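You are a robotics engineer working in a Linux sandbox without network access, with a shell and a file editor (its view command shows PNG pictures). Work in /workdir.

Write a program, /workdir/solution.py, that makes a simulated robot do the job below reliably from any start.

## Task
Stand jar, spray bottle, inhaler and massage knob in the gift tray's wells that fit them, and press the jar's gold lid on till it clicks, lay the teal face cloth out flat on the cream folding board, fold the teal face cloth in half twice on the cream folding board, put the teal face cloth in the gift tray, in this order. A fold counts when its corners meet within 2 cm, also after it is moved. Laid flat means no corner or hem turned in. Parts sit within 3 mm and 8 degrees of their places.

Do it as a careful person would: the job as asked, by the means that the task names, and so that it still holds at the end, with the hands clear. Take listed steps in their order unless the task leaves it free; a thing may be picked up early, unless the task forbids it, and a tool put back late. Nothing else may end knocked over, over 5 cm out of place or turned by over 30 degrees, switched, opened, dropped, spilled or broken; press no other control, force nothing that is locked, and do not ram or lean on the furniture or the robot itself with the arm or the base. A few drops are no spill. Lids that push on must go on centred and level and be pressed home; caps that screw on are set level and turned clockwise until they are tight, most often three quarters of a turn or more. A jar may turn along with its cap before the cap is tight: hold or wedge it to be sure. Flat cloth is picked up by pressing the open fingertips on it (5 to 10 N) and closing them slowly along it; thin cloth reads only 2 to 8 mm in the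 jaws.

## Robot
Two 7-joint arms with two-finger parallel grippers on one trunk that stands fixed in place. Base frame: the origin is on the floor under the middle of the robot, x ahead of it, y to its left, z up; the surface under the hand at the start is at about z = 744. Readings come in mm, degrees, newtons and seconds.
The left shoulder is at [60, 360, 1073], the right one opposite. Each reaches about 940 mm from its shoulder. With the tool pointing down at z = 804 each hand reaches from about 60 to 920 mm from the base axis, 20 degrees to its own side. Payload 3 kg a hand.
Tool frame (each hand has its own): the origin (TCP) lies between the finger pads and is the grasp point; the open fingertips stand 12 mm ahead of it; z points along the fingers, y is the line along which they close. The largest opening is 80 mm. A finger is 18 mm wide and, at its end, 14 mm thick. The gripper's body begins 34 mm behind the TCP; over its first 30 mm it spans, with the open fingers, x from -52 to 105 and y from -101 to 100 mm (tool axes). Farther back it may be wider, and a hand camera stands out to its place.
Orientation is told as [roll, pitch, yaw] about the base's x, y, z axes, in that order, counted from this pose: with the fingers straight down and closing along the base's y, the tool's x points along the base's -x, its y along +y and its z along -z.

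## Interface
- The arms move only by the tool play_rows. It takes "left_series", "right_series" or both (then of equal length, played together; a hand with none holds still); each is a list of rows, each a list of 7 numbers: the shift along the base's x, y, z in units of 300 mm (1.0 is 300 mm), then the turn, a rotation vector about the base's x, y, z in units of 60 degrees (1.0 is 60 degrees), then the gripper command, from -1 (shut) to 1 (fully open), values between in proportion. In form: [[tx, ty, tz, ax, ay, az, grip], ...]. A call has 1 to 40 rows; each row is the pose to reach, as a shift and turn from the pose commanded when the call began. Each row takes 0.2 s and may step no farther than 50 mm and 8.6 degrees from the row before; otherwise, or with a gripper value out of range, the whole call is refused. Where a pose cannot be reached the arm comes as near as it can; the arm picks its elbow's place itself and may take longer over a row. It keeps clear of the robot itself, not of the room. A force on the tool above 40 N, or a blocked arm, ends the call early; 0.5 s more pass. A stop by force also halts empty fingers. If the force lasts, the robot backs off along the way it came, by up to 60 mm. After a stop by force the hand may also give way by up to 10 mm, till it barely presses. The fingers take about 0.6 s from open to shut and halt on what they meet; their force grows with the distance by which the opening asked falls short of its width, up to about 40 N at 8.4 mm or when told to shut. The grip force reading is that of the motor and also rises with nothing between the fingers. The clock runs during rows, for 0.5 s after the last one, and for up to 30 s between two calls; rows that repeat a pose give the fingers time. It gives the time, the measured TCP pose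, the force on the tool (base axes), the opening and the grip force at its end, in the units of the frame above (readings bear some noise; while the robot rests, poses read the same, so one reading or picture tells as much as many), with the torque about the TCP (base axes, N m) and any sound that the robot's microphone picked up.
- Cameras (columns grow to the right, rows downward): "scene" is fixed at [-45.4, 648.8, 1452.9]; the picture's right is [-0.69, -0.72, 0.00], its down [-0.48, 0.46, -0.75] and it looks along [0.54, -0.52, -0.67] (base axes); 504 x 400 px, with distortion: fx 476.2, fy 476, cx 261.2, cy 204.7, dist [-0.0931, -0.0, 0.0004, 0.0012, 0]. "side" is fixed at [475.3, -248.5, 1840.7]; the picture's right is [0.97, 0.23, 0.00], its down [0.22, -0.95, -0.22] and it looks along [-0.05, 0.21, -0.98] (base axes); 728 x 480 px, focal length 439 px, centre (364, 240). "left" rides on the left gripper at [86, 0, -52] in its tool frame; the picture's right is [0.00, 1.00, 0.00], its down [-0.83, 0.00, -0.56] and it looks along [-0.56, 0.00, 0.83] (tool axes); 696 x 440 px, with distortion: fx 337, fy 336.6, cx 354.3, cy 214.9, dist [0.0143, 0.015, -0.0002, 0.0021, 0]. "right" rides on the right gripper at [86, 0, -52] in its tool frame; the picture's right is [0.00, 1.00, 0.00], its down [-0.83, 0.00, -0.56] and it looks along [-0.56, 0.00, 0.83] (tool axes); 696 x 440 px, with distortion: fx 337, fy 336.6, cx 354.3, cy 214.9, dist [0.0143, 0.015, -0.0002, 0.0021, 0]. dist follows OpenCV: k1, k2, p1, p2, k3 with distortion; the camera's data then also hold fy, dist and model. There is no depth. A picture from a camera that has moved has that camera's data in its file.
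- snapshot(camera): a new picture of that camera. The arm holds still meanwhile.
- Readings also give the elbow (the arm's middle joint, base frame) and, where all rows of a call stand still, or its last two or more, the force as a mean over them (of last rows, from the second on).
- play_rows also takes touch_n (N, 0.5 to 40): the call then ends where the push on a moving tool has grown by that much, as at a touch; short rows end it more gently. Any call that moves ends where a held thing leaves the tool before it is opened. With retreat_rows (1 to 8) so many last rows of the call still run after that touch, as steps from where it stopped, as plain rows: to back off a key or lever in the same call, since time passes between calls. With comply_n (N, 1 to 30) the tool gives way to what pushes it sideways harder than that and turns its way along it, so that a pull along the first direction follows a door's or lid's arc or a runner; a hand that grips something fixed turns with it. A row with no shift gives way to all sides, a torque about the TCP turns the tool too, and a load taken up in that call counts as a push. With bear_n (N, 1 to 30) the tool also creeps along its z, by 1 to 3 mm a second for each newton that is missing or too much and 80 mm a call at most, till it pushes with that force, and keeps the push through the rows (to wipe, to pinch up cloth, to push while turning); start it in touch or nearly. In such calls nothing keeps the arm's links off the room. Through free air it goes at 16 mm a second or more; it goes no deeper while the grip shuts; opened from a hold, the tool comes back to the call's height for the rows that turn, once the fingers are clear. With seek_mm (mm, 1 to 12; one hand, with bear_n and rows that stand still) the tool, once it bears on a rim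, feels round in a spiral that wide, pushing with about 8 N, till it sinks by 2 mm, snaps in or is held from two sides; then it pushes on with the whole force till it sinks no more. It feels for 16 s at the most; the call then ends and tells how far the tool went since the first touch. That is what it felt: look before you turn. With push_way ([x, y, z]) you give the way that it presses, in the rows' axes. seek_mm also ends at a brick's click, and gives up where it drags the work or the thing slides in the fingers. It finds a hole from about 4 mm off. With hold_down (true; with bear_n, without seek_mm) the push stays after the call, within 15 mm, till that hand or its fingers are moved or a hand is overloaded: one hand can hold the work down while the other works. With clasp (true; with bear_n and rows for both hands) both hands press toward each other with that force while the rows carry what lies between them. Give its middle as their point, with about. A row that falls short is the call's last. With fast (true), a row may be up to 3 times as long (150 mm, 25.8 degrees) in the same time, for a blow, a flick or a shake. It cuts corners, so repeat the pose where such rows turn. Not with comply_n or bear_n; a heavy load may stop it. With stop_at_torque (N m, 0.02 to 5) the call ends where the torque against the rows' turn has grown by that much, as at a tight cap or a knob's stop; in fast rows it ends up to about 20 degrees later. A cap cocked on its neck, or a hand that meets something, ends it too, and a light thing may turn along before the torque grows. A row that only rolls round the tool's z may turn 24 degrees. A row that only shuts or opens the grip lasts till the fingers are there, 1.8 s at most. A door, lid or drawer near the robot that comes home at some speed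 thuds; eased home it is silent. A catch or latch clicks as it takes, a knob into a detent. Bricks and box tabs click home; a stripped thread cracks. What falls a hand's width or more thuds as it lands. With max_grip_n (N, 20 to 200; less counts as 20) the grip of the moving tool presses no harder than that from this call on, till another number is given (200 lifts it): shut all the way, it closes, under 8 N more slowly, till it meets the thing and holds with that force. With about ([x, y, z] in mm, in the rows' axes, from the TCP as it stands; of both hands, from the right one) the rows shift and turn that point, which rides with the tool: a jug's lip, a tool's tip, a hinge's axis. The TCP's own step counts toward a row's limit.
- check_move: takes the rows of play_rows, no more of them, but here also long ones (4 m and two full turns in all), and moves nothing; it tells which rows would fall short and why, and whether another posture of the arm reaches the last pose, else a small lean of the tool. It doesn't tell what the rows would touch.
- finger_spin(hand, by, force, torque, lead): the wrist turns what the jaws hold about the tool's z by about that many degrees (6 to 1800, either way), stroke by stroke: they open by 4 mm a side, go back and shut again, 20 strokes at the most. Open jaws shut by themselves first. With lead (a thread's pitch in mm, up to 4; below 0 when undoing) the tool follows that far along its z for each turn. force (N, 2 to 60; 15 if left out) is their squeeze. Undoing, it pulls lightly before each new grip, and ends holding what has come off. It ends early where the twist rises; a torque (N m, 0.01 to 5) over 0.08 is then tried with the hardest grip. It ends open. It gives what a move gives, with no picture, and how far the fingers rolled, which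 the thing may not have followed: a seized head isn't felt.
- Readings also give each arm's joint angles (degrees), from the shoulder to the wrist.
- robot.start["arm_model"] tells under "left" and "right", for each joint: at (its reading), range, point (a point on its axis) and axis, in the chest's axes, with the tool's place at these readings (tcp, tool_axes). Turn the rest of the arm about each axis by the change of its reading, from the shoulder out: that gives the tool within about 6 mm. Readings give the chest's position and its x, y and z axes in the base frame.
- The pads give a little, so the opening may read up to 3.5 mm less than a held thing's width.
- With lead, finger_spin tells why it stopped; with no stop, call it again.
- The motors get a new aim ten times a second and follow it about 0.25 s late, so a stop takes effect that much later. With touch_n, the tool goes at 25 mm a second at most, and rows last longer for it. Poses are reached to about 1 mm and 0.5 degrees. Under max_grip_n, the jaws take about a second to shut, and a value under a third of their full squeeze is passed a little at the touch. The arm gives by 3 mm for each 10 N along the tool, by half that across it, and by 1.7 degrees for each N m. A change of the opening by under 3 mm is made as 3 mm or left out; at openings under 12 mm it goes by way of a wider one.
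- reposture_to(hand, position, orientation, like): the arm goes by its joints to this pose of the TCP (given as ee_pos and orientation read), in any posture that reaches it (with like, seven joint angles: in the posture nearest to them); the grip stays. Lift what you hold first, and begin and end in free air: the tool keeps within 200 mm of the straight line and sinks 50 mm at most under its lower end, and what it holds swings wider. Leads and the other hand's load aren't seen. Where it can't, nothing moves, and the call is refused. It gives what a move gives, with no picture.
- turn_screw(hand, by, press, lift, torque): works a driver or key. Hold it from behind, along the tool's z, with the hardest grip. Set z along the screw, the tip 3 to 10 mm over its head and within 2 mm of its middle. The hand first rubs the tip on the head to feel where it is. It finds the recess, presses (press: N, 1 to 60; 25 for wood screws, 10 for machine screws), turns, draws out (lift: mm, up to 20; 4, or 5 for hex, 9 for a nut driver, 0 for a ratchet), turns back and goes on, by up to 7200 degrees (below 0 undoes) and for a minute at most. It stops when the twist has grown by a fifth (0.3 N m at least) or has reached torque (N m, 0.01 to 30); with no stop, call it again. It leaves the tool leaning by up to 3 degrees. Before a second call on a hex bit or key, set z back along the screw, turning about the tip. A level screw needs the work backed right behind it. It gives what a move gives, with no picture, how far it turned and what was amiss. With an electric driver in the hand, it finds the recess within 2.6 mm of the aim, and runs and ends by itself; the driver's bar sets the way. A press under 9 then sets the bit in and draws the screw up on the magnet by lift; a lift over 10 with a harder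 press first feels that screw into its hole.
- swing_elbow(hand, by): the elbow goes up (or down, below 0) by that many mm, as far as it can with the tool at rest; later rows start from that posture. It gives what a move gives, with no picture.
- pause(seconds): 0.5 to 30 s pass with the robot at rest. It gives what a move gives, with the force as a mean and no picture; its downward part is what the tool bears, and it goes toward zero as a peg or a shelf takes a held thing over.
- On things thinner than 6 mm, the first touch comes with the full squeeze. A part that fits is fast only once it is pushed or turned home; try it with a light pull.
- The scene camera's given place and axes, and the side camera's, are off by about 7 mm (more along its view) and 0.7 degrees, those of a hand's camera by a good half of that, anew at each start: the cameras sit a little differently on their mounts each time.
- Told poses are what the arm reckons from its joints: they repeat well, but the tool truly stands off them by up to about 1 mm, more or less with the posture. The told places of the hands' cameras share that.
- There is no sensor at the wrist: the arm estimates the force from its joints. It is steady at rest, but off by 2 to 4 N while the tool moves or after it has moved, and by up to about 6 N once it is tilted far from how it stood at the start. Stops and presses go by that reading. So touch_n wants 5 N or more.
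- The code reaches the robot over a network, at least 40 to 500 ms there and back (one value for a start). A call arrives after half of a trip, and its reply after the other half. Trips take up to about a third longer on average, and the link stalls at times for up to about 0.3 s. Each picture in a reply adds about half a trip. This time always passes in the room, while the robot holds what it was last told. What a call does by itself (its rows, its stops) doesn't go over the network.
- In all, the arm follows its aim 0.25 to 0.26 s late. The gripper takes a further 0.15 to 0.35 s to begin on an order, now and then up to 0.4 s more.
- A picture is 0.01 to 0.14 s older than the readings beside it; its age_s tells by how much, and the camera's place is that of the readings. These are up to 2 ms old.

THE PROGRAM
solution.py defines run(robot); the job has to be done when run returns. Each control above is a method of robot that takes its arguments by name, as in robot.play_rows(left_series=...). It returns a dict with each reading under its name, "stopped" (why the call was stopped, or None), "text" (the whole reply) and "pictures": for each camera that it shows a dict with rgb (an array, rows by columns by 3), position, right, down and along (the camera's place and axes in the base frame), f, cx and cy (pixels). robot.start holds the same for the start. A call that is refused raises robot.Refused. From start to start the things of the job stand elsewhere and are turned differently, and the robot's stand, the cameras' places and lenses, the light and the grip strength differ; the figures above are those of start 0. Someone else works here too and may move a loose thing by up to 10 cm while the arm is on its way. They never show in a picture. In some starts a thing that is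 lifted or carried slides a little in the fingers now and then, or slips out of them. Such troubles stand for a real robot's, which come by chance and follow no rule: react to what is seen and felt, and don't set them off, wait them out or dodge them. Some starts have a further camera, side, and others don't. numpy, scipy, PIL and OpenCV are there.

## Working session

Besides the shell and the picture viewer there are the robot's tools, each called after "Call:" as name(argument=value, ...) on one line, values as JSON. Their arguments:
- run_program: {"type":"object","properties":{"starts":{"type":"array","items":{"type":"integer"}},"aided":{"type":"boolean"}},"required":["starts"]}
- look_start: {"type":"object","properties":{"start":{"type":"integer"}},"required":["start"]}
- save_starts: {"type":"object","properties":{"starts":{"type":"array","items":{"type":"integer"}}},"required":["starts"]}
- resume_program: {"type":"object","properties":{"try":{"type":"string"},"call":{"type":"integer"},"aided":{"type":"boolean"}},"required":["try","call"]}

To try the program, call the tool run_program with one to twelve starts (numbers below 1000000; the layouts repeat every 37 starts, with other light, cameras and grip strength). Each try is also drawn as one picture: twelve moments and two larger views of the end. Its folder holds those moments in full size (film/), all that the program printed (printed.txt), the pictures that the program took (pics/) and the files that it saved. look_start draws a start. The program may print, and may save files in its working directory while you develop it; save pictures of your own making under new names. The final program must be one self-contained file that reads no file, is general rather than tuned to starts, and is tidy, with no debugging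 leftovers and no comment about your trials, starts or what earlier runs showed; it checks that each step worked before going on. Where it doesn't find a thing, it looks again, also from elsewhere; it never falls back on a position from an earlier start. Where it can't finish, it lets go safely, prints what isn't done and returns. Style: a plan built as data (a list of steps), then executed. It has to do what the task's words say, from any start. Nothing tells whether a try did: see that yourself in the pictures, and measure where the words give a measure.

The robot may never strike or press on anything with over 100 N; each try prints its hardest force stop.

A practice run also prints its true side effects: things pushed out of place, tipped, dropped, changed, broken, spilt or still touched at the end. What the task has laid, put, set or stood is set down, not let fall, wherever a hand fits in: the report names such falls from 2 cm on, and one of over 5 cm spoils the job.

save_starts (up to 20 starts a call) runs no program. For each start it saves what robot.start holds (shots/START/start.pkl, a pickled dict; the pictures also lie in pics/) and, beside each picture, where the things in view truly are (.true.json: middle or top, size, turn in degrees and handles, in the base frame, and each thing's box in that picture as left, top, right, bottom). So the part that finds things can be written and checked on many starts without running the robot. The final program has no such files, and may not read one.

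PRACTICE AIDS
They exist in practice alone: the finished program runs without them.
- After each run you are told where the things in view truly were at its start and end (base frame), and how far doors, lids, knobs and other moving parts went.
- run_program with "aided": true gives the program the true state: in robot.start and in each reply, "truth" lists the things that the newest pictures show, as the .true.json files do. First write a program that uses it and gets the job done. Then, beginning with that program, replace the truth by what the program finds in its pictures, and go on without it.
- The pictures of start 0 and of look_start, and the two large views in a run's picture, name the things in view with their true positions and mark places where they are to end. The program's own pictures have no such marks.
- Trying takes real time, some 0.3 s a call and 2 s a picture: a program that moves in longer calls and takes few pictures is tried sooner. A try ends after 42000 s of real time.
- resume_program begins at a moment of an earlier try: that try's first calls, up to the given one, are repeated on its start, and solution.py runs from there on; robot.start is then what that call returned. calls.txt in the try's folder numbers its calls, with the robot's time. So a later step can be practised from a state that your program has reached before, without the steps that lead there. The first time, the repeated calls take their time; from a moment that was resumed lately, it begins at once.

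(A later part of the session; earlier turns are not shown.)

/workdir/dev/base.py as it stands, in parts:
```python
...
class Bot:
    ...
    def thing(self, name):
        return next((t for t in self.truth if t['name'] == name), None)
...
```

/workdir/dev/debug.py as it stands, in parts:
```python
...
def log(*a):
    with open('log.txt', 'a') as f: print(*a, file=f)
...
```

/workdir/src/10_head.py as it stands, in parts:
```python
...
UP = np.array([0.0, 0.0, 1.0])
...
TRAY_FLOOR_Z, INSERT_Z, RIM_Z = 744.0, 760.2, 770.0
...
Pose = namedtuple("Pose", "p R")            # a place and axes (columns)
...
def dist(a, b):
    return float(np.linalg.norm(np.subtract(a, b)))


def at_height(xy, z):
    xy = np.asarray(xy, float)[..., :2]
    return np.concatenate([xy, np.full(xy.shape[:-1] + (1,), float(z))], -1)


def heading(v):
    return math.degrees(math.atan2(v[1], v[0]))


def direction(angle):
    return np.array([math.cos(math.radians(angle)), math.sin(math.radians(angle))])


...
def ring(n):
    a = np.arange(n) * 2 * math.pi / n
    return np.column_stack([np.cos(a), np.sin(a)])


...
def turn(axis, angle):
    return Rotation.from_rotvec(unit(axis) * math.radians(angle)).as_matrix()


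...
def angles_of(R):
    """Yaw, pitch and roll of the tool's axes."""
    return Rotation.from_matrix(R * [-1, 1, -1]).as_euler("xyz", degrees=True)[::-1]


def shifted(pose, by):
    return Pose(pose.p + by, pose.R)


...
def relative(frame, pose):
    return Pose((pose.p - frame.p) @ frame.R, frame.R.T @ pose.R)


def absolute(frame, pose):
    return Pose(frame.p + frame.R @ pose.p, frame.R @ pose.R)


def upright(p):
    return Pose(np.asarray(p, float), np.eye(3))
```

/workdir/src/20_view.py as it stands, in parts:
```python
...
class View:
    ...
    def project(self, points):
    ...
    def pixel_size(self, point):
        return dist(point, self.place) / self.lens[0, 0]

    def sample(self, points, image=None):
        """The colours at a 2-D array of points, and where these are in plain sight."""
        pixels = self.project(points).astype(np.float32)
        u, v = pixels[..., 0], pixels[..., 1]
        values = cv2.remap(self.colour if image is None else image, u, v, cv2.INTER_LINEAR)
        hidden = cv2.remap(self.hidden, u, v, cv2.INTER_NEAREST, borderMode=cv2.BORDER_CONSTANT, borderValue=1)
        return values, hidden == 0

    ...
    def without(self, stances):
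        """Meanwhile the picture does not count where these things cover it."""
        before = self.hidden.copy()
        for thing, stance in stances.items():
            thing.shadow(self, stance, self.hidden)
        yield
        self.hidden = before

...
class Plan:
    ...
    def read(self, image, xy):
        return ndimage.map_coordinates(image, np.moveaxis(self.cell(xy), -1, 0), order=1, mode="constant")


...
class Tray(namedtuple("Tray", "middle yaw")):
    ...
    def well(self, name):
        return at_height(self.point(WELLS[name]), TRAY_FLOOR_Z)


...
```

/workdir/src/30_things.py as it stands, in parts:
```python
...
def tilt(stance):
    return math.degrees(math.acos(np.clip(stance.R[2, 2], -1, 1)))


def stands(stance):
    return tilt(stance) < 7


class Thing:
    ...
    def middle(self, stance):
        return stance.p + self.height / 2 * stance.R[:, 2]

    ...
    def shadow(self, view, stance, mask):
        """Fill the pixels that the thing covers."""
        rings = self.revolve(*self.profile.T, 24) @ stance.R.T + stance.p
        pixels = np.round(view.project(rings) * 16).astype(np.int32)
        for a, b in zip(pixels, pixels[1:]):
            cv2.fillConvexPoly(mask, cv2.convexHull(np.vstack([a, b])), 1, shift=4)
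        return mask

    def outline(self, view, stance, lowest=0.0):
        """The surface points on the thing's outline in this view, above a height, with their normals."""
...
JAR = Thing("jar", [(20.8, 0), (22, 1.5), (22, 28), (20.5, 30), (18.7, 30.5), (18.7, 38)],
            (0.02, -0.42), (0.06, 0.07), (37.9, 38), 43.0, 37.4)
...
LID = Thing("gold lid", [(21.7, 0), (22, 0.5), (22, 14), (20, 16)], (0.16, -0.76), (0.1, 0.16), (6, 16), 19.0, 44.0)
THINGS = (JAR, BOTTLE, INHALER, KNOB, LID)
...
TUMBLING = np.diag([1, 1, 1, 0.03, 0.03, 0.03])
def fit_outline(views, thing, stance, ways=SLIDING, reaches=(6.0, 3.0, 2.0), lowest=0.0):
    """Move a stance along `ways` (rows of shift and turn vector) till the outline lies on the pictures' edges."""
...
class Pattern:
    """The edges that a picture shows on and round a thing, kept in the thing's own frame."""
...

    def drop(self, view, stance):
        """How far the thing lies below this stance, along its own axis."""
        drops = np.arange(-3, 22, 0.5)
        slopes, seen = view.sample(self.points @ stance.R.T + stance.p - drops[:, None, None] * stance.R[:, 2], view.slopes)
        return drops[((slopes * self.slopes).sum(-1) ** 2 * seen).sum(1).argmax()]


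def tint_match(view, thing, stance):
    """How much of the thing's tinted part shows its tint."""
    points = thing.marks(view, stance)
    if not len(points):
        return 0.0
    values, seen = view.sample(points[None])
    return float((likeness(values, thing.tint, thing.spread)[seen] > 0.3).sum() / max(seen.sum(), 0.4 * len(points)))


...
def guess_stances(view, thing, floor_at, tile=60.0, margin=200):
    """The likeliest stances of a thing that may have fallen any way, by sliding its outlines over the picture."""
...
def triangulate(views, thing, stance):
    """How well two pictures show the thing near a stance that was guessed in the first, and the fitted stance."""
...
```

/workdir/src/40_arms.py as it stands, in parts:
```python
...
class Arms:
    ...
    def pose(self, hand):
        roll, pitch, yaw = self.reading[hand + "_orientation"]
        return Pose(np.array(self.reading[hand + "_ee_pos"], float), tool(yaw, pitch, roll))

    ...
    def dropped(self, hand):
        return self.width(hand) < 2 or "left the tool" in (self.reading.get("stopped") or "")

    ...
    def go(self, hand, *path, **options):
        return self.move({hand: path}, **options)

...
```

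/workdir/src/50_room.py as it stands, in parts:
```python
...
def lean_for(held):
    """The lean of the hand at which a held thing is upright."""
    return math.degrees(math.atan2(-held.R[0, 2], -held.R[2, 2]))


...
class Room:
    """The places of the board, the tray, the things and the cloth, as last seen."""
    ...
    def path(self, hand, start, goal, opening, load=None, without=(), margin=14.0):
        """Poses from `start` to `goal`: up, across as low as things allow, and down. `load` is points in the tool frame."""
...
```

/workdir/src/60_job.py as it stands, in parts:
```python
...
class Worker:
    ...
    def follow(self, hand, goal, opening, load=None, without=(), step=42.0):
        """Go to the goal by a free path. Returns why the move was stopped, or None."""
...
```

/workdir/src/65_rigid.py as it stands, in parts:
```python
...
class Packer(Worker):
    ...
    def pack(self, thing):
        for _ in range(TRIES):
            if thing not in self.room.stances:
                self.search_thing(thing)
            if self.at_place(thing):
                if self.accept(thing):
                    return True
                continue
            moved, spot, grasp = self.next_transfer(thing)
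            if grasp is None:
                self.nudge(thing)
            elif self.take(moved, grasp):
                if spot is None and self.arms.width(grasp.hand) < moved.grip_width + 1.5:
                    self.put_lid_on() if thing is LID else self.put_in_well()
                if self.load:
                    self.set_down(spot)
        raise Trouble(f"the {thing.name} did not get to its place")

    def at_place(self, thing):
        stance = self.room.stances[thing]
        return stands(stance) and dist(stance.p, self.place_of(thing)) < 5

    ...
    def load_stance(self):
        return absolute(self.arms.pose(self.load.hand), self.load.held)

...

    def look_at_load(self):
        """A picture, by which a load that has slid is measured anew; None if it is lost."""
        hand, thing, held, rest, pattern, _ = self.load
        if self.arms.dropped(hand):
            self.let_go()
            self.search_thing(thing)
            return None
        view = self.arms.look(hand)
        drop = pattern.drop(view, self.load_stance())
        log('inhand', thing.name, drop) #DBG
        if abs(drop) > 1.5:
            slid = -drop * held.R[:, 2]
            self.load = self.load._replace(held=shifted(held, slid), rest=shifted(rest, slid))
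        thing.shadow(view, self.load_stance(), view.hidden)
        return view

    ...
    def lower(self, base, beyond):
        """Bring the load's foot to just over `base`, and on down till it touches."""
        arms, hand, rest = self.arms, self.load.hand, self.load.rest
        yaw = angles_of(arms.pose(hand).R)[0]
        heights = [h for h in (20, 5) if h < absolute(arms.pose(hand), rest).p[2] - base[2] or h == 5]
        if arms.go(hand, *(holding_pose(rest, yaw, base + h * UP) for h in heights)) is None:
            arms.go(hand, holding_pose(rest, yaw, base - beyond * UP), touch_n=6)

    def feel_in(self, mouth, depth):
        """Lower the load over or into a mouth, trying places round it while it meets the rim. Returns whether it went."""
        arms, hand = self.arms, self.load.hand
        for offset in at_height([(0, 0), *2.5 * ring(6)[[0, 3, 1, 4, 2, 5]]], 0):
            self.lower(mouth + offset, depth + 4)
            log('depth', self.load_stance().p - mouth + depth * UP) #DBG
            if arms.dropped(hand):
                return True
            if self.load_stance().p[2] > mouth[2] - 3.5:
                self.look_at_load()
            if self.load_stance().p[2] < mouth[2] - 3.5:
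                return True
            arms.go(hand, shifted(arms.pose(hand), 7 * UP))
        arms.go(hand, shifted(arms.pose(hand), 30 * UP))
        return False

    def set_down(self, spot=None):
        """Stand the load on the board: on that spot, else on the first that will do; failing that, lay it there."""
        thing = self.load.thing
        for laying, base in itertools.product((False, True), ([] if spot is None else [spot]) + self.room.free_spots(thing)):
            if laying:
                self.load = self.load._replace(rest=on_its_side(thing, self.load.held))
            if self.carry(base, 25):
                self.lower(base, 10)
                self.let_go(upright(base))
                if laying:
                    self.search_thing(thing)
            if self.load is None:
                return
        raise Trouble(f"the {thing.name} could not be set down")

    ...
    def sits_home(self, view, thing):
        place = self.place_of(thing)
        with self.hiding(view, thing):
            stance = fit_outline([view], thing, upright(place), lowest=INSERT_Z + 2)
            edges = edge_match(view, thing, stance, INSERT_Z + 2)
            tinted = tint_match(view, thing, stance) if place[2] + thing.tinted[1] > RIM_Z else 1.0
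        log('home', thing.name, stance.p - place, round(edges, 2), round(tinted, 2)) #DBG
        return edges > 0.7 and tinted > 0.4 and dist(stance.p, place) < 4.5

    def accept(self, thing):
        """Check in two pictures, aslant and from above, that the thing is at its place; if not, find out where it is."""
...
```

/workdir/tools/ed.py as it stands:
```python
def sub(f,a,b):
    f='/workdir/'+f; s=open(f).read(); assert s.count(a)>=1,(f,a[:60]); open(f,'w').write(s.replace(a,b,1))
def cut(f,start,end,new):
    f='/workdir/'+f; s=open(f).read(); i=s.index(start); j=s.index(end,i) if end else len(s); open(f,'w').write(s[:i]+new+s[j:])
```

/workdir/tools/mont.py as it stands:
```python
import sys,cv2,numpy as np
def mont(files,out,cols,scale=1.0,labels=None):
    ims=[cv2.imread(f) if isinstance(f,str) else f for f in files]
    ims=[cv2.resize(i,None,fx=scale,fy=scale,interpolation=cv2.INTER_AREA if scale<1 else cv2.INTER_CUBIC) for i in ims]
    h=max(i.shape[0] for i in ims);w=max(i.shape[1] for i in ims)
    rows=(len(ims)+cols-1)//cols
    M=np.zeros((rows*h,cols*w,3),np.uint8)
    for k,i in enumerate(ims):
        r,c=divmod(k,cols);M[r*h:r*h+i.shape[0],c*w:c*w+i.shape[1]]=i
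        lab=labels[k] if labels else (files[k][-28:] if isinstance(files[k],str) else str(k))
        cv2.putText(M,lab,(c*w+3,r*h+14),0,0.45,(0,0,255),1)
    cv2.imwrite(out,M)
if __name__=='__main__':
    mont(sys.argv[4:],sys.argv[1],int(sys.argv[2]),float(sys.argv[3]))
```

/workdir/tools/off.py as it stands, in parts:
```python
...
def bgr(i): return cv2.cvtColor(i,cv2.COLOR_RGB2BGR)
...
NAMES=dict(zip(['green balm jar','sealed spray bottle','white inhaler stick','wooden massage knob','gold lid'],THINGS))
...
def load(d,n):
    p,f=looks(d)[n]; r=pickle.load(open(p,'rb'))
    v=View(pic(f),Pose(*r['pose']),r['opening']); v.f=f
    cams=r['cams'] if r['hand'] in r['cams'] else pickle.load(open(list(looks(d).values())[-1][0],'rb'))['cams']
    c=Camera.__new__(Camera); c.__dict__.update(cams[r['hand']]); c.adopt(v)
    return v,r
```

```bash
cd /workdir; cat > scratch/t66.py <<'E'
import sys; sys.path.insert(0,'tools')
from off import *
import re
inv={v.name:k for k,v in NAMES.items()}; TH={t.name:t for t in THINGS}
def swung(hand,stance,angle,drop):
    R=turn(hand.R[:,1],angle)
    return Pose(hand.p+R@(stance.p-drop*stance.R[:,2]-hand.p),R@stance.R)
def scores(pat,view,stance,angles,drops):
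    out=[]
    for a in angles:
        s=swung(view.hand,stance,a,0)
        slopes,seen=view.sample(pat.points@s.R.T+s.p-drops[:,None,None]*s.R[:,2],view.slopes)
        out.append(((slopes*pat.slopes).sum(-1)**2*seen).sum(1))
    return np.array(out)/((pat.slopes**2).sum(-1)**2).sum()
for d in sys.argv[1:]:
    d='runs/'+d
    lines=open(d+'/log.txt').read().split('\n'); last=None
    for l in lines:
        m=re.match(r'#(\d+) look',l)
        if m: last=int(m.group(1))
        m=re.match(r'> take (.*) G\(',l)
        if m: thing=TH[m.group(1)]
        if l.startswith('< take True'):
            v,r=load(d,last); t={t['name']:t for t in r['truth']}.get(inv[thing.name]); pat=None
            if t is None or t['tilt']>5: continue
            z=round(t['centre'][2]-thing.height/2); z=740 if z<742 else 744 if z<747 else z
            st=fit_outline([v],thing,upright([*t['centre'][:2],z]),reaches=(4.,2.))
            held=relative(v.hand,st); pat=Pattern(v,thing,st)
        if l.startswith('inhand') and pat:
            v,r=load(d,last); t={t['name']:t for t in r['truth']}.get(inv[thing.name])
            angles=np.arange(-40,41,2); drops=np.arange(-6,22,0.5); t0=time.time()
            S=scores(pat,v,absolute(v.hand,held),angles,drops); i,j=np.unravel_index(S.argmax(),S.shape)
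            s=swung(v.hand,absolute(v.hand,held),angles[i],drops[j])
            print(d[5:],last,thing.name[:6],'swing',angles[i],'drop',drops[j],'score %.2f'%S.max(),'at0 %.2f'%S[20].max(),drops[S[20].argmax()],'| true tilt',t and t['tilt'],'err',t and (thing.middle(s)-t['centre']).round(1))
E
python scratch/t66.py 029_start28 029_start3 029_start35 029_start8 2>&1 | cut -c1-150
```

```text
029_start28 23 jar swing 0 drop 0.5 score 0.60 at0 0.60 0.5 | true tilt 0 err [ 0.3 -1.9 -0.8]
029_start28 26 jar swing 4 drop -0.5 score 0.53 at0 0.49 -1.5 | true tilt 4 err [ 0.6 -0.1  0.2]
029_start28 30 jar swing 4 drop -3.5 score 0.44 at0 0.40 -4.5 | true tilt 12 err [ 0.3 -2.5  2.5]
029_start28 34 jar swing 4 drop -3.0 score 0.47 at0 0.44 -4.0 | true tilt 12 err [ 0.7 -2.5  2.4]
029_start28 38 jar swing 12 drop -2.0 score 0.39 at0 0.35 -5.0 | true tilt 17 err [-0.5 -0.4  1.8]
029_start28 42 jar swing 18 drop -3.0 score 0.33 at0 0.24 1.0 | true tilt 25 err [-0.2  0.1  2.8]
029_start28 46 jar swing 20 drop -5.5 score 0.28 at0 0.23 -2.5 | true tilt 32 err [-0.3 -1.7  3.5]
029_start28 50 jar swing 20 drop -5.5 score 0.28 at0 0.23 -3.0 | true tilt 33 err [ 0.1 -1.6  3.9]
029_start28 68 spray  swing 0 drop 0.0 score 0.62 at0 0.62 0.0 | true tilt 0 err [0.4 0.3 0.8]
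029_start28 85 spray  swing 0 drop 0.0 score 0.62 at0 0.62 0.0 | true tilt 0 err [-1.1  0.9 -0.4]
029_start28 102 inhale swing 0 drop 0.0 score 0.59 at0 0.59 0.0 | true tilt 1 err [-0.2  0.8  0.5]
029_start28 119 inhale swing 0 drop 0.0 score 0.69 at0 0.69 0.0 | true tilt 0 err [-0.3  1.8 -0.6]
029_start28 136 massag swing 0 drop 0.0 score 0.50 at0 0.50 0.0 | true tilt 1 err [0.1 0.2 0.2]
029_start28 150 massag swing 0 drop 0.0 score 0.56 at0 0.56 0.0 | true tilt 0 err [ 0.8 -0.5 -0.6]
029_start28 167 gold l swing 0 drop 0.5 score 0.66 at0 0.66 0.5 | true tilt 0 err [ 0.1  0.9 -0.2]
029_start28 170 gold l swing 10 drop 1.0 score 0.60 at0 0.46 -2.5 | true tilt 7 err [-2.1  2.6 -0.5]
029_start28 174 gold l swing 10 drop 0.0 score 0.59 at0 0.39 -3.0 | true tilt 9 err [-1.7  2.3 -0.1]
029_start28 178 gold l swing 10 drop 0.0 score 0.58 at0 0.41 -3.0 | true tilt 8 err [-1.6  2.6 -0.3]
029_start28 182 gold l swing 8 drop -1.0 score 0.58 at0 0.38 -3.5 | true tilt 9 err [-1.4  2.8  1. ]
029_start28 186 gold l swing 8 drop -1.5 score 0.54 at0 0.35 -4.0 | true tilt 11 err [-1.4  1.8  1.1]
029_start28 190 gold l swing 8 drop 0.0 score 0.62 at0 0.49 -2.5 | true tilt 6 err [-1.4  3.  -0.4]
029_start28 194 gold l swing 8 drop -1.5 score 0.53 at0 0.32 -4.0 | true tilt 11 err [-1.8  2.3  1.3]
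029_start28 198 gold l swing 10 drop -1.0 score 0.54 at0 0.40 -4.5 | true tilt 11 err [-2.3  2.3  0.9]
029_start28 212 gold l swing 0 drop 0.0 score 0.71 at0 0.71 0.0 | true tilt 0 err [-0.   0.4 -0.1]
029_start28 215 gold l swing 8 drop -1.5 score 0.54 at0 0.44 -1.0 | true tilt 7 err [-0.7 -0.6  1.8]
029_start28 219 gold l swing 8 drop -1.5 score 0.52 at0 0.42 -2.0 | true tilt 8 err [-0.4 -0.7  1.4]
029_start28 223 gold l swing 6 drop -1.5 score 0.54 at0 0.46 -0.5 | true tilt 7 err [-0.  -0.5  0.3]
029_start28 227 gold l swing 8 drop -2.0 score 0.54 at0 0.44 -1.5 | true tilt 9 err [-1.  -0.7  1.6]
029_start28 231 gold l swing 4 drop -2.0 score 0.55 at0 0.49 -1.5 | true tilt 5 err [-0.4 -0.5  0.4]
029_start28 235 gold l swing 10 drop -2.0 score 0.51 at0 0.40 -3.0 | true tilt 9 err [-0.9 -0.5  0.5]
029_start28 239 gold l swing 10 drop -2.0 score 0.50 at0 0.40 -2.5 | true tilt 10 err [-0.8 -0.4  0.4]
029_start28 243 gold l swing 10 drop -2.0 score 0.51 at0 0.39 -3.5 | true tilt 9 err [-1.4 -0.3  1. ]
029_start28 255 gold l swing -2 drop 0.0 score 0.69 at0 0.68 0.5 | true tilt 0 err [ 0.3  1.1 -0.6]
029_start28 258 gold l swing 4 drop -1.0 score 0.59 at0 0.53 -1.5 | true tilt 4 err [-0.2  0.2  0.2]
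029_start28 262 gold l swing 2 drop -0.5 score 0.59 at0 0.52 0.5 | true tilt 4 err [0.1 0.5 0.5]
029_start28 266 gold l swing 2 drop -0.5 score 0.61 at0 0.59 -1.0 | true tilt 3 err [-0.   0.2  0.2]
029_start28 270 gold l swing 4 drop -1.0 score 0.58 at0 0.53 -0.5 | true tilt 4 err [-0.4 -0.2  0.3]
029_start28 274 gold l swing 0 drop -1.5 score 0.63 at0 0.63 -1.5 | true tilt 2 err [0.1 0.4 0.6]
029_start28 278 gold l swing 2 drop -1.0 score 0.63 at0 0.63 -1.5 | true tilt 2 err [-0.6 -0.1 -0.4]
029_start28 282 gold l swing 0 drop -1.5 score 0.59 at0 0.59 -1.5 | true tilt 2 err [0.1 0.5 0.7]
029_start28 286 gold l swing 0 drop 2.5 score 0.81 at0 0.81 2.5 | true tilt 2 err [0.  0.5 0.4]
029_start28 298 gold l swing 0 drop -0.5 score 0.70 at0 0.70 -0.5 | true tilt 0 err [-0.2  0.1 -0. ]
029_start28 301 gold l swing 2 drop -1.0 score 0.62 at0 0.58 -1.5 | true tilt 3 err [-0.6  0.2  0.6]
029_start28 305 gold l swing 4 drop -1.5 score 0.59 at0 0.51 -2.5 | true tilt 4 err [-0.8 -0.9  1.2]
029_start28 309 gold l swing -2 drop -2.0 score 0.65 at0 0.65 -1.5 | true tilt 1 err [ 0.2  0.6 -0.1]
029_start28 313 gold l swing 8 drop -2.5 score 0.53 at0 0.42 -3.0 | true tilt 8 err [-0.7 -0.9  2.1]
029_start28 317 gold l swing 0 drop -3.5 score 0.59 at0 0.59 -3.5 | true tilt 1 err [0.  0.2 1.6]
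029_start28 321 gold l swing 4 drop -2.5 score 0.58 at0 0.50 -2.0 | true tilt 4 err [-0.9 -0.4  1.3]
029_start28 325 gold l swing 4 drop -3.0 score 0.54 at0 0.46 -2.0 | true tilt 5 err [-0.1 -0.1  0.7]
029_start28 329 gold l swing 4 drop -3.0 score 0.65 at0 0.54 -2.0 | true tilt 4 err [-0.3 -0.   1.3]
029_start28 355 gold l swing -2 drop 0.0 score 0.68 at0 0.66 0.0 | true tilt 0 err [ 0.8  1.1 -0.1]
029_start28 358 gold l swing 2 drop -0.5 score 0.60 at0 0.58 -1.0 | true tilt 2 err [0.5 0.5 0.5]
029_start28 362 gold l swing 6 drop -1.0 score 0.53 at0 0.47 0.0 | true tilt 7 err [-0.1 -0.9  0.3]
029_start28 366 gold l swing 2 drop -1.5 score 0.58 at0 0.54 -2.0 | true tilt 3 err [0.2 0.1 0.5]
029_start28 370 gold l swing 6 drop -1.5 score 0.56 at0 0.47 -1.0 | true tilt 6 err [-0.  -0.7  1.4]
029_start28 374 gold l swing 0 drop -1.5 score 0.57 at0 0.57 -1.5 | true tilt 1 err [ 0.7 -0.4 -0.1]
029_start28 378 gold l swing 6 drop -2.5 score 0.54 at0 0.48 -2.0 | true tilt 6 err [0.1 0.2 0.5]
029_start28 382 gold l swing 4 drop -3.0 score 0.53 at0 0.46 -2.0 | true tilt 5 err [0.1 0.1 0.3]
029_start28 386 gold l swing 4 drop -3.0 score 0.58 at0 0.49 -2.5 | true tilt 6 err [-0.3  0.2  0.2]
029_start28 398 gold l swing -2 drop 0.5 score 0.50 at0 0.49 0.5 | true tilt 0 err [ 0.7 -0.5  0.1]
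029_start28 401 gold l swing 2 drop -1.0 score 0.51 at0 0.48 -1.0 | true tilt 3 err [ 0.1  0.2 -0.3]
029_start28 405 gold l swing 2 drop -1.0 score 0.51 at0 0.49 -1.0 | true tilt 3 err [-0.1  0.3  0.6]
029_start28 409 gold l swing -4 drop -0.5 score 0.47 at0 0.47 -1.0 | true tilt 3 err [-0.2 -1.3 -0.8]
029_start28 413 gold l swing 0 drop -1.0 score 0.51 at0 0.51 -1.0 | true tilt 2 err [ 0.  -0.4  0.2]
029_start28 417 gold l swing 38 drop 6.0 score 0.36 at0 0.26 -5.5 | true tilt 12 err [-2.4 10.4 -3.8]
029_start3 23 jar swing 0 drop 0.0 score 0.71 at0 0.71 0.0 | true tilt 1 err [ 0.8 -0.8  0. ]
029_start3 66 spray  swing 0 drop 0.0 score 0.63 at0 0.63 0.0 | true tilt 1 err [-0.3 -0.   0.1]
029_start3 83 inhale swing 0 drop 0.0 score 0.66 at0 0.66 0.0 | true tilt 0 err [ 0.2 -0.1 -0.7]
029_start3 97 inhale swing 0 drop 0.0 score 0.79 at0 0.79 0.0 | true tilt 0 err [ 0.5 -0.3  0.2]
029_start3 114 massag swing -2 drop 0.5 score 0.39 at0 0.39 0.0 | true tilt 1 err [ 1.7 -1.5 -1.1]
029_start3 128 massag swing 0 drop 0.0 score 0.67 at0 0.67 0.0 | true tilt 0 err [ 0.6 -0.3 -0.2]
029_start3 145 gold l swing -2 drop 0.0 score 0.72 at0 0.70 0.5 | true tilt 0 err [ 0.8 -0.2  0.1]
029_start35 23 jar swing 0 drop 1.0 score 0.56 at0 0.56 1.0 | true tilt 0 err [ 2.  -2.6 -0.3]
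029_start35 39 spray  swing 0 drop -0.5 score 0.59 at0 0.59 -0.5 | true tilt 0 err [-0.5  0.2  0.7]
029_start35 53 spray  swing 0 drop 0.0 score 0.52 at0 0.52 0.0 | true tilt 0 err [1.4 1.5 0.8]
029_start35 69 inhale swing 0 drop -0.5 score 0.51 at0 0.51 -0.5 | true tilt 1 err [0.8 1.  0.4]
029_start35 110 massag swing 0 drop -0.5 score 0.50 at0 0.50 -0.5 | true tilt 0 err [1.1 0.7 0.1]
029_start35 131 gold l swing 0 drop -1.0 score 0.40 at0 0.40 -1.0 | true tilt 0 err [-0.6  1.1  0.5]
029_start35 134 gold l swing 8 drop -2.5 score 0.33 at0 0.26 -5.5 | true tilt 12 err [-1.2  2.3  2.8]
029_start35 138 gold l swing 12 drop -0.5 score 0.34 at0 0.26 -5.0 | true tilt 12 err [-1.9  3.3  1. ]
029_start8 23 jar swing 0 drop 0.0 score 0.62 at0 0.62 0.0 | true tilt 0 err [ 0.6 -0.5  0.2]
029_start8 39 spray  swing 0 drop 0.0 score 0.68 at0 0.68 0.0 | true tilt 1 err [ 1.7  0.  -0.2]
029_start8 56 spray  swing 0 drop 0.0 score 0.69 at0 0.69 0.0 | true tilt 0 err [ 0.5 -1.   0.3]
029_start8 73 inhale swing 0 drop 0.0 score 0.58 at0 0.58 0.0 | true tilt 1 err [-0.2 -0.4  0.3]
029_start8 87 inhale swing 0 drop 0.0 score 0.66 at0 0.66 0.0 | true tilt 1 err [0.  0.6 0.3]
029_start8 104 massag swing 0 drop 0.0 score 0.40 at0 0.40 0.0 | true tilt 1 err [ 0.6 -0.5 -0.2]
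029_start8 118 massag swing 0 drop 0.5 score 0.43 at0 0.43 0.5 | true tilt 1 err [ 0.2 -1.  -1.2]
029_start8 135 gold l swing 0 drop 0.0 score 0.59 at0 0.59 0.0 | true tilt 0 err [ 1.2  1.  -0. ]
```

```bash
cd /workdir; cat > scratch/t67.py <<'E'
import sys; sys.path.insert(0,'tools')
from off import *
import re
inv={v.name:k for k,v in NAMES.items()}; TH={t.name:t for t in THINGS}
for d in sorted(glob.glob('runs/029_*')+glob.glob('runs/026_*')):
    lines=open(d+'/log.txt').read().split('\n'); ns=None
    for l in lines:
        m=re.match(r'> accept (.*)',l)
        if m: thing=TH[m.group(1)]; ns=[]
        m=re.match(r'#(\d+) look',l)
        if m and ns is not None: ns.append(int(m.group(1)))
        if l.startswith('< accept True'):
            if thing.name in sys.argv[1:]:
                V=[load(d,n) for n in ns]; r=V[-1][1]; tray=Tray(*r['tray'])
                place=tray.well('jar')+30*UP if thing is LID else tray.well(thing.name)
                t={t['name']:t for t in r['truth']}.get(inv[thing.name]); o=''
                for v,_ in V:
                    s=fit_outline([v],thing,upright(place),lowest=INSERT_Z+2)
                    s=fit_outline([v],thing,s,TUMBLING[[0,1,3,4]],(4.,3.,3.,2.,2.),lowest=INSERT_Z+2); o+=' %.0f'%tilt(s)
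                s=fit_outline([v for v,_ in V],thing,upright(place),TUMBLING,(6.,5.,4.,3.,2.,2.),lowest=INSERT_Z+2)
                print(d[5:],thing.name[:6],ns,'single',o,'joint %.0f'%tilt(s),(thing.middle(s)-place-thing.height/2*UP).round(1),'true',t['tilt'],t['centre'][2])
            ns=None
E
python scratch/t67.py jar 2>&1 | cut -c1-150
```

```text
026_start1 jar [42, 45] single  1 4 joint 3 [-0.1  0.3  0.4] true 0 763.0
026_start11 jar [42, 45] single  2 7 joint 7 [-0.7  0.7  0.7] true 0 763.0
026_start13 jar [28, 31] single  1 2 joint 1 [ 0.9 -0.6  0. ] true 0 763.0
026_start17 jar [28, 31] single  1 6 joint 1 [ 0.3 -0.2 -0.2] true 0 763.0
026_start19 jar [32, 35] single  0 5 joint 3 [ 0.8 -0.3  0.7] true 0 763.0
026_start22 jar [57, 60] single  1 4 joint 4 [0.1 0.3 0. ] true 0 763.0
026_start26 jar [28, 31] single  1 1 joint 4 [-0.7  0.1 -1.9] true 0 763.0
026_start27 jar [28, 31] single  1 4 joint 1 [ 0.9 -0.3  0.9] true 0 763.0
026_start33 jar [28, 31] single  5 5 joint 5 [-1.  -0.4  0.9] true 0 763.0
026_start4 jar [28, 31] single  1 4 joint 4 [ 0.7 -0.7 -0.6] true 0 763.0
026_start6 jar [52, 55] single  1 5 joint 2 [ 1.3  0.4 -0.2] true 0 763.0
026_start8 jar [28, 31] single  2 5 joint 3 [-1.7  0.9  0.9] true 0 763.0
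029_start0 jar [28, 31] single  4 2 joint 8 [ 1.   0.  -0.4] true 0 763.0
029_start15 jar [32, 35] single  0 4 joint 4 [0.7 0.6 0.5] true 0 763.0
029_start18 jar [42, 45] single  1 3 joint 1 [-0.5  0.   0.9] true 0 763.0
029_start2 jar [28, 31] single  2 3 joint 3 [ 1.3  0.5 -0.1] true 0 763.0
029_start21 jar [28, 31] single  0 5 joint 1 [0.2 0.1 0.1] true 0 763.0
029_start24 jar [28, 31] single  0 3 joint 4 [0.3 0.  0.8] true 0 763.0
029_start28 jar [53, 56, 58, 60] single  6 4 4 2 joint 6 [ 0.8 -2.5  2.6] true 27 770.0
029_start3 jar [28, 31] single  2 3 joint 2 [ 0.4  1.1 -0. ] true 0 763.0
029_start35 jar [28, 31] single  3 2 joint 3 [-0.9  0.9  0.3] true 0 763.0
029_start5 jar [42, 45] single  1 1 joint 1 [-0.4 -0.2  0.7] true 0 763.0
029_start8 jar [28, 31] single  1 5 joint 3 [-0.7  1.4  0.9] true 0 763.0
029_start9 jar [28, 31] single  1 2 joint 3 [-0.5 -0.4  1. ] true 0 763.0
```

```bash
cd /workdir; cat > scratch/t68.py <<'E'
import sys; sys.path.insert(0,'tools')
from off import *
ims=[]
for d,n in (('029_start28',53),('029_start28',56),('029_start28',58),('029_start28',60),('029_start3',28),('029_start3',31),('029_start8',28),('029_start8',31)):
    v,r=load('runs/'+d,n); tray=Tray(*r['tray']); place=tray.well('jar')
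    s=fit_outline([v],JAR,upright(place),lowest=INSERT_Z+2)
    pts,_=JAR.outline(v,s,INSERT_Z+2); c=v.project(JAR.middle(s)); k=v.pixel_size(place)
    h=int(45/k); im=cv2.getRectSubPix(bgr(v.rgb),(2*h,2*h),tuple(map(float,c))); im=cv2.resize(im,(300,300),interpolation=cv2.INTER_CUBIC)
    for p in (v.project(pts)-c)*150/h+150: cv2.circle(im,tuple(np.round(p).astype(int).tolist()),1,(0,0,255),-1)
    ims.append(im)
cv2.imwrite('scratch/m.png',np.vstack([np.hstack(ims[:4]),np.hstack(ims[4:])]))
E
python scratch/t68.py
```

```text
(no output)
```

View /workdir/scratch/m.png

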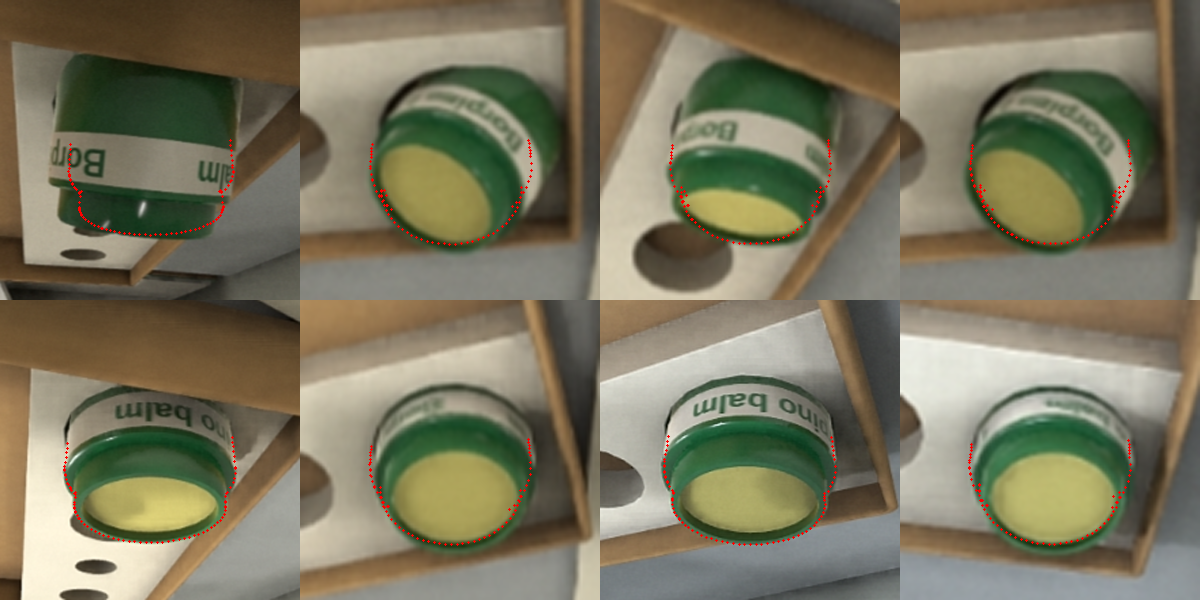

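```bash
cd /workdir; cat > scratch/t69.py <<'E'
import glob,re
from collections import Counter
C=Counter()
for d in sorted(glob.glob('runs/02[6-9]_*')+glob.glob('runs/030_*')):
    ns=None
    for l in open(d+'/log.txt').read().split('\n'):
        m=re.match(r'> accept (.*)',l)
        if m: thing=m.group(1); ns=[]
        m=re.match(r'#(\d+) look',l)
        if m and ns is not None: ns.append(int(m.group(1)))
        if l.startswith('> search_thing') and ns is not None: print(d,thing,'rejected',ns); ns=None
        if l.startswith('< accept True'):
            C[thing,len(ns)]+=1
            if len(ns)>2: print(d,thing,ns)
            ns=None
print(C)
E
python scratch/t69.py; ls runs | cut -c1-3 | uniq -c | tr '\n' ' '
```

```text
runs/026_start11 gold lid [135, 137, 139]
runs/029_start24 inhaler [89, 92, 94, 96]
runs/029_start28 jar [53, 56, 58, 60]
runs/029_start28 gold lid rejected [421, 424, 426, 428]
runs/029_start28 gold lid [461, 464, 466]
runs/029_start28 gold lid [476, 479, 481]
Counter({('jar', 2): 23, ('spray bottle', 2): 22, ('massage knob', 2): 22, ('inhaler', 2): 21, ('gold lid', 2): 21, ('gold lid', 3): 3, ('inhaler', 4): 1, ('jar', 4): 1})
      1 002       1 004       4 005       1 006       4 007       8 008       1 009       6 010       1 011       1 012       6 013       6 014       1 015       1 016       1 017       1 018       1 019       1 020       1 021       1 022      12 023       1 024      12 025      12 026       1 027       1 028      12 029      12 030       1 031       1 032       1 033       1 034       1 035       1 036       1 037       1 038       1 039       1 040 
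```

```bash
cd /workdir; cat > scratch/t70.py <<'E'
import sys; sys.path.insert(0,'tools')
from off import *
import re
TH={t.name:t for t in THINGS}
for d in sorted(glob.glob('runs/029_*')+glob.glob('runs/026_*')):
    lines=open(d+'/log.txt').read().split('\n'); ns=None
    for l in lines:
        m=re.match(r'> accept (.*)',l)
        if m: thing=TH[m.group(1)]; ns=[]
        m=re.match(r'#(\d+) look',l)
        if m and ns is not None: ns.append(int(m.group(1)))
        if l.startswith('< accept True'):
            if thing is JAR:
                o=[]
                for n in ns:
                    v,r=load(d,n); place=Tray(*r['tray']).well('jar')
                    s=fit_outline([v],thing,upright(place),lowest=INSERT_Z+2)
                    with v.without({JAR:s}):
                        c,seen=v.sample(at_height(s.p[:2]+27*ring(36),INSERT_Z)[None])
                    o.append(f'{((c[...,0]<-0.3)&seen).sum()}/{seen.sum()}')
                print(d[5:],o,end='; ')
            ns=None
E
python scratch/t70.py 2>&1
```

```text
026_start1 ['0/16', '0/21']; 026_start11 ['0/16', '0/36']; 026_start13 ['0/16', '0/30']; 026_start17 ['0/16', '0/21']; 026_start19 ['0/17', '0/36']; 026_start22 ['0/16', '0/21']; 026_start26 ['0/16', '1/20']; 026_start27 ['0/16', '0/20']; 026_start33 ['0/15', '0/23']; 026_start4 ['0/16', '0/20']; 026_start6 ['0/16', '0/36']; 026_start8 ['0/15', '1/15']; 029_start0 ['0/14', '0/16']; 029_start15 ['0/16', '0/20']; 029_start18 ['0/17', '0/36']; 029_start2 ['0/16', '0/21']; 029_start21 ['0/16', '0/20']; 029_start24 ['0/16', '0/21']; 029_start28 ['0/14', '5/16', '1/15', '6/15']; 029_start3 ['0/14', '1/15']; 029_start35 ['0/14', '0/16']; 029_start5 ['0/16', '0/31']; 029_start8 ['0/14', '1/16']; 029_start9 ['0/16', '0/22']; 
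```

```bash
cd /workdir; cat > scratch/t71.py <<'E'
import sys; sys.path.insert(0,'tools')
from off import *
d='runs/029_start28'
for a,b in ((56,58),(60,58),(58,60)):
    (v,r),(w,_)=load(d,a),load(d,b); room=Room(r['board']); room.tray=Tray(*r['tray'])
    G=guess_stances(v,JAR,room.floor_at)
    print([(round(tilt(g)),JAR.middle(g).round()) for g in G])
    sc,s=max((triangulate([v,w],JAR,g) for g in G),key=first); print(sc,JAR.middle(s),tilt(s),heading(s.R[:,2]))
E
python scratch/t71.py 2>&1; cat src/90_run.py; cat tools/ed.py
```

```text
[(42, array([ 683., -209.,  768.])), (40, array([ 684., -208.,  768.])), (10, array([ 688., -209.,  759.])), (10, array([ 688., -209.,  759.])), (48, array([ 665., -204.,  788.])), (42, array([ 680., -206.,  768.])), (44, array([ 682., -208.,  768.])), (49, array([ 683., -208.,  768.])), (92, array([ 685., -208.,  762.])), (39, array([ 691., -213.,  768.])), (7, array([ 665., -207.,  779.])), (40, array([ 659., -204.,  788.]))]
2.708119043413161 [ 678.23 -207.11  768.93] 32.131625388417866 -83.6630560131408
[(43, array([ 684., -209.,  768.])), (44, array([ 684., -209.,  768.])), (40, array([ 679., -207.,  768.])), (10, array([ 688., -210.,  759.])), (11, array([ 688., -210.,  759.])), (94, array([ 687., -211.,  762.])), (47, array([ 682., -209.,  768.])), (49, array([ 683., -209.,  768.])), (49, array([ 662., -207.,  788.])), (12, array([ 667., -207.,  779.])), (41, array([ 660., -205.,  788.])), (40, array([ 687., -213.,  768.]))]
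2.718312858312858 [ 678.15 -207.26  768.81] 31.77526375870995 -83.0264099524604
[(6, array([ 681., -214.,  759.])), (45, array([ 681., -208.,  768.])), (45, array([ 680., -209.,  768.])), (93, array([ 696., -251.,  762.])), (92, array([ 692., -253.,  762.])), (48, array([ 672., -193.,  788.]))]
2.4478114478114477 [ 679.2  -209.08  766.65] 0.0 0.0


# ---------------------------------------------------------------- the plan

# An action returns whether it worked. If it did not, the work goes on from `back` steps earlier.
Step = namedtuple("Step", "words action arguments back", defaults=((), 0))

PLAN = [Step("find the board, the tray and the things", Folder.survey),
        *(Step(f"stand the {thing.name} in its well", Folder.pack, (thing,)) for thing in (JAR, BOTTLE, INHALER, KNOB)),
        Step("set the gold lid on the jar", Folder.pack, (LID,)),
        Step("press the lid till it clicks", Folder.press_lid, back=1),
        Step("check the things in the tray", Folder.check_things, back=5),
        Step("lay the face cloth out flat on the board", Folder.lay_flat),
        Step("fold the face cloth in half", Folder.fold_once, back=1),
        Step("fold it in half again", Folder.fold_again, back=2),
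        Step("put it in the gift tray", Folder.stow, back=3),
        Step("check the things in the tray once more", Folder.check_things, back=10)]
MOST_SETBACKS = 10
PATIENCE = 2400.0       # seconds after which a step that fails is not tried again


def run(robot):
    worker, number = Folder(robot), 0
    while number < len(PLAN):
        step = PLAN[number]
        try:
            worked = step.action(worker, *step.arguments)
        except Exception as trouble:
            print(f"Could not {step.words}: {trouble}")
            worked = False
            worker.empty_hands()
        number += 1 if worked else -step.back
        worker.setbacks += not worked
        if not worked and (worker.setbacks > MOST_SETBACKS or worker.arms.reading["clock"] > PATIENCE):
            print("Not done:", "; ".join(step.words for step in PLAN[number:]))
            break
    if worker.room:
        for hand in HANDS:
            worker.park(hand)
def sub(f,a,b):
    f='/workdir/'+f; s=open(f).read(); assert s.count(a)>=1,(f,a[:60]); open(f,'w').write(s.replace(a,b,1))
def cut(f,start,end,new):
    f='/workdir/'+f; s=open(f).read(); i=s.index(start); j=s.index(end,i) if end else len(s); open(f,'w').write(s[:i]+new+s[j:])
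```

```bash
cd /workdir; cp -r src scratch/src_bak31; cat > scratch/e1.py <<'E'
import sys; sys.path.insert(0,'tools')
from ed import *
cut('src/30_things.py','    def drop(self, view, stance):','def tint_match','''    def follow(self, view, stance, swings):
        """Where a held thing has got to from this stance, by a slide along its axis and one of these turns between the jaws."""
        drops, found = np.arange(-4, 22, 0.5), []
        for swing in swings:
            R = turn(view.hand.R[:, 1], swing)
            swung = Pose(view.hand.p + R @ (stance.p - view.hand.p), R @ stance.R)
            slopes, seen = view.sample(self.points @ swung.R.T + swung.p - drops[:, None, None] * swung.R[:, 2], view.slopes)
            scores = ((slopes * self.slopes).sum(-1) ** 2 * seen).sum(1)
            drop = drops[scores.argmax()]
            found.append((scores.max() * (0.96 if swing else 1), shifted(swung, -drop * (abs(drop) > 1.5) * swung.R[:, 2])))
        return max(found, key=first)[1]


''')
sub('src/65_rigid.py','''    def look_at_load(self):''','''    def look_at_load(self, swings=(0,)):''')
cut('src/65_rigid.py','        drop = pattern.drop(view','        thing.shadow(view','''        now = relative(view.hand, pattern.follow(view, self.load_stance(), swings))
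        log('inhand', thing.name, now.p - held.p, round(lean_for(now) - lean_for(held), 1)) #DBG
        self.load = self.load._replace(held=now, rest=absolute(now, relative(held, rest)))
''')
cut('src/65_rigid.py','    def feel_in(self','    def set_down(','''    def feel_in(self, mouth, depth):
        """Lower the load over or into a mouth, trying places round it while it meets the rim. Returns whether it went."""
        arms, (hand, thing, held, *_) = self.arms, self.load
        yaw = angles_of(arms.pose(hand).R)[0]
        offsets = [np.zeros(3), *(at_height(2.5 * direction(yaw + angle), 0) for angle in (0, 180, 60, 240, 120, 300))]
        while offsets and abs(lean_for(self.load.held) - lean_for(held)) < 13:
            self.lower(mouth + offsets.pop(0), depth + 4)
            felt = self.load_stance()
            log('depth', felt.p - mouth + depth * UP) #DBG
            if arms.dropped(hand):
                return True
            if felt.p[2] > mouth[2] - 3.5:
                self.look_at_load(swings=range(-16, 17, 2))
            seen = self.load_stance()
            if seen.p[2] < mouth[2] - 3.5 and stands(seen):
                return True
            arms.go(hand, shifted(arms.pose(hand), max(mouth[2] + 6 - seen.p[2], 3) * UP))
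            toward_rim = (felt.R - seen.R)[:, 2].round(2)       # the foot swings to the side on which it was held up
            offsets.sort(key=lambda offset: offset @ toward_rim * (-1 if thing is LID else 1))
        arms.go(hand, shifted(arms.pose(hand), 30 * UP))
        return False

''')
sub('src/65_rigid.py','''            if self.at_place(thing):
                if self.accept(thing):
                    return True
                continue
''','''            if any(self.at_place(thing) and self.accept(thing) for _ in range(2)):
                return True
''')
sub('src/65_rigid.py','''        log('home', thing.name, stance.p - place, round(edges, 2), round(tinted, 2)) #DBG
        return edges > 0.7 and tinted > 0.4 and dist(stance.p, place) < 4.5''','''            with view.without({thing: stance}):
                around, seen = view.sample(at_height(stance.p[:2] + (thing.radius + 5) * ring(36), INSERT_Z)[None])
        wedged = thing is JAR and (around[seen][:, 0] < -0.3).sum() > 2     # its green side lies over the well's rim
        log('home', thing.name, stance.p - place, round(edges, 2), round(tinted, 2), wedged) #DBG
        return edges > 0.7 and tinted > 0.4 and dist(stance.p, place) < 4.5 and not wedged''')
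E
python scratch/e1.py; cat scratch/t56.py; cat scratch/t57.py
```

```text
import sys; sys.path.insert(0,'/workdir/tools')
from off import *
def packer(room,placed):
    w=Packer.__new__(Packer); w.room=room; w.placed=set(placed); w.load=None
    for t in placed: room.stances[t]=upright(w.place_of(t))
    return w
def st(th,mid,tl,hd):
    R=turn(UP,hd)@turn((0,1,0),tl); return Pose(np.array(mid)-th.height/2*R[:,2],R)
def show(w,th):
    t0=time.time()
    try:
        m,spot,g=w.next_transfer(th); r=(m.name,spot,round(g.cost),g.hand,angles_of(g.pose.R).round(),g.pose.p.round(),round(g.width),round(g.opening))
    except Trouble as e: r=None
    return r,round(time.time()-t0,1)
if __name__=='__main__':
  for n,th,placed,s in ((4,INHALER,THINGS[:2],([665.3,-81.6,755.5],93,-25)),(7,LID,THINGS[:4],([544.7,-178.8,781.5],85.7,-93.3)),(33,BOTTLE,THINGS[:1],([730.1,-1.3,769.3],49.7,-93))):
    d=f'/workdir/runs/025_start{n}'; L=looks(d); v,r=load(d,list(L)[-1])
    room=room_of(n); room.tray=Tray(*r['tray']); w=packer(room,placed); room.stances[th]=st(th,*s)
    print(n,show(w,th))
import sys; sys.path.insert(0,'/workdir/scratch')
from t56 import *
rng=np.random.default_rng(int(sys.argv[1])); bad=0; N=0; t00=time.time()
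while time.time()-t00<500:
    n=int(rng.integers(37)); k=int(rng.integers(5)); th=THINGS[k]
    room=room_of(n); w=packer(room,THINGS[:k]); src=room.stances.pop(th).p[:2]; goal=w.place_of(th)[:2]
    for _ in range(50):
        u=rng.uniform(0,1)**0.5; xy=src+(goal-src)*u+rng.normal(0,45,2)
        fl=room.floor_at(xy)
        if fl is None: continue
        tl=rng.choice([0,90],p=[.25,.75] if th in(BOTTLE,INHALER,KNOB) else [.7,.3])
        s=th.resting(turn(UP,rng.uniform(0,360))@turn((0,1,0),tl),xy,fl)
        b,a=gaps(th.hull(s)+[0,0,.5],room.blocks())
        if np.maximum(b,a).min()>-0.2: break
    else: continue
    room.stances[th]=s; r,t=show(w,th); N+=1
    if r is None: bad+=1; print(n,th.name,tl,'tray',room.tray.local(xy).round(),'axis',round(wrap(heading(s.R[:,2])-room.tray.yaw)),'board',(xy-room.board).round(),t)
print(N,bad)
```

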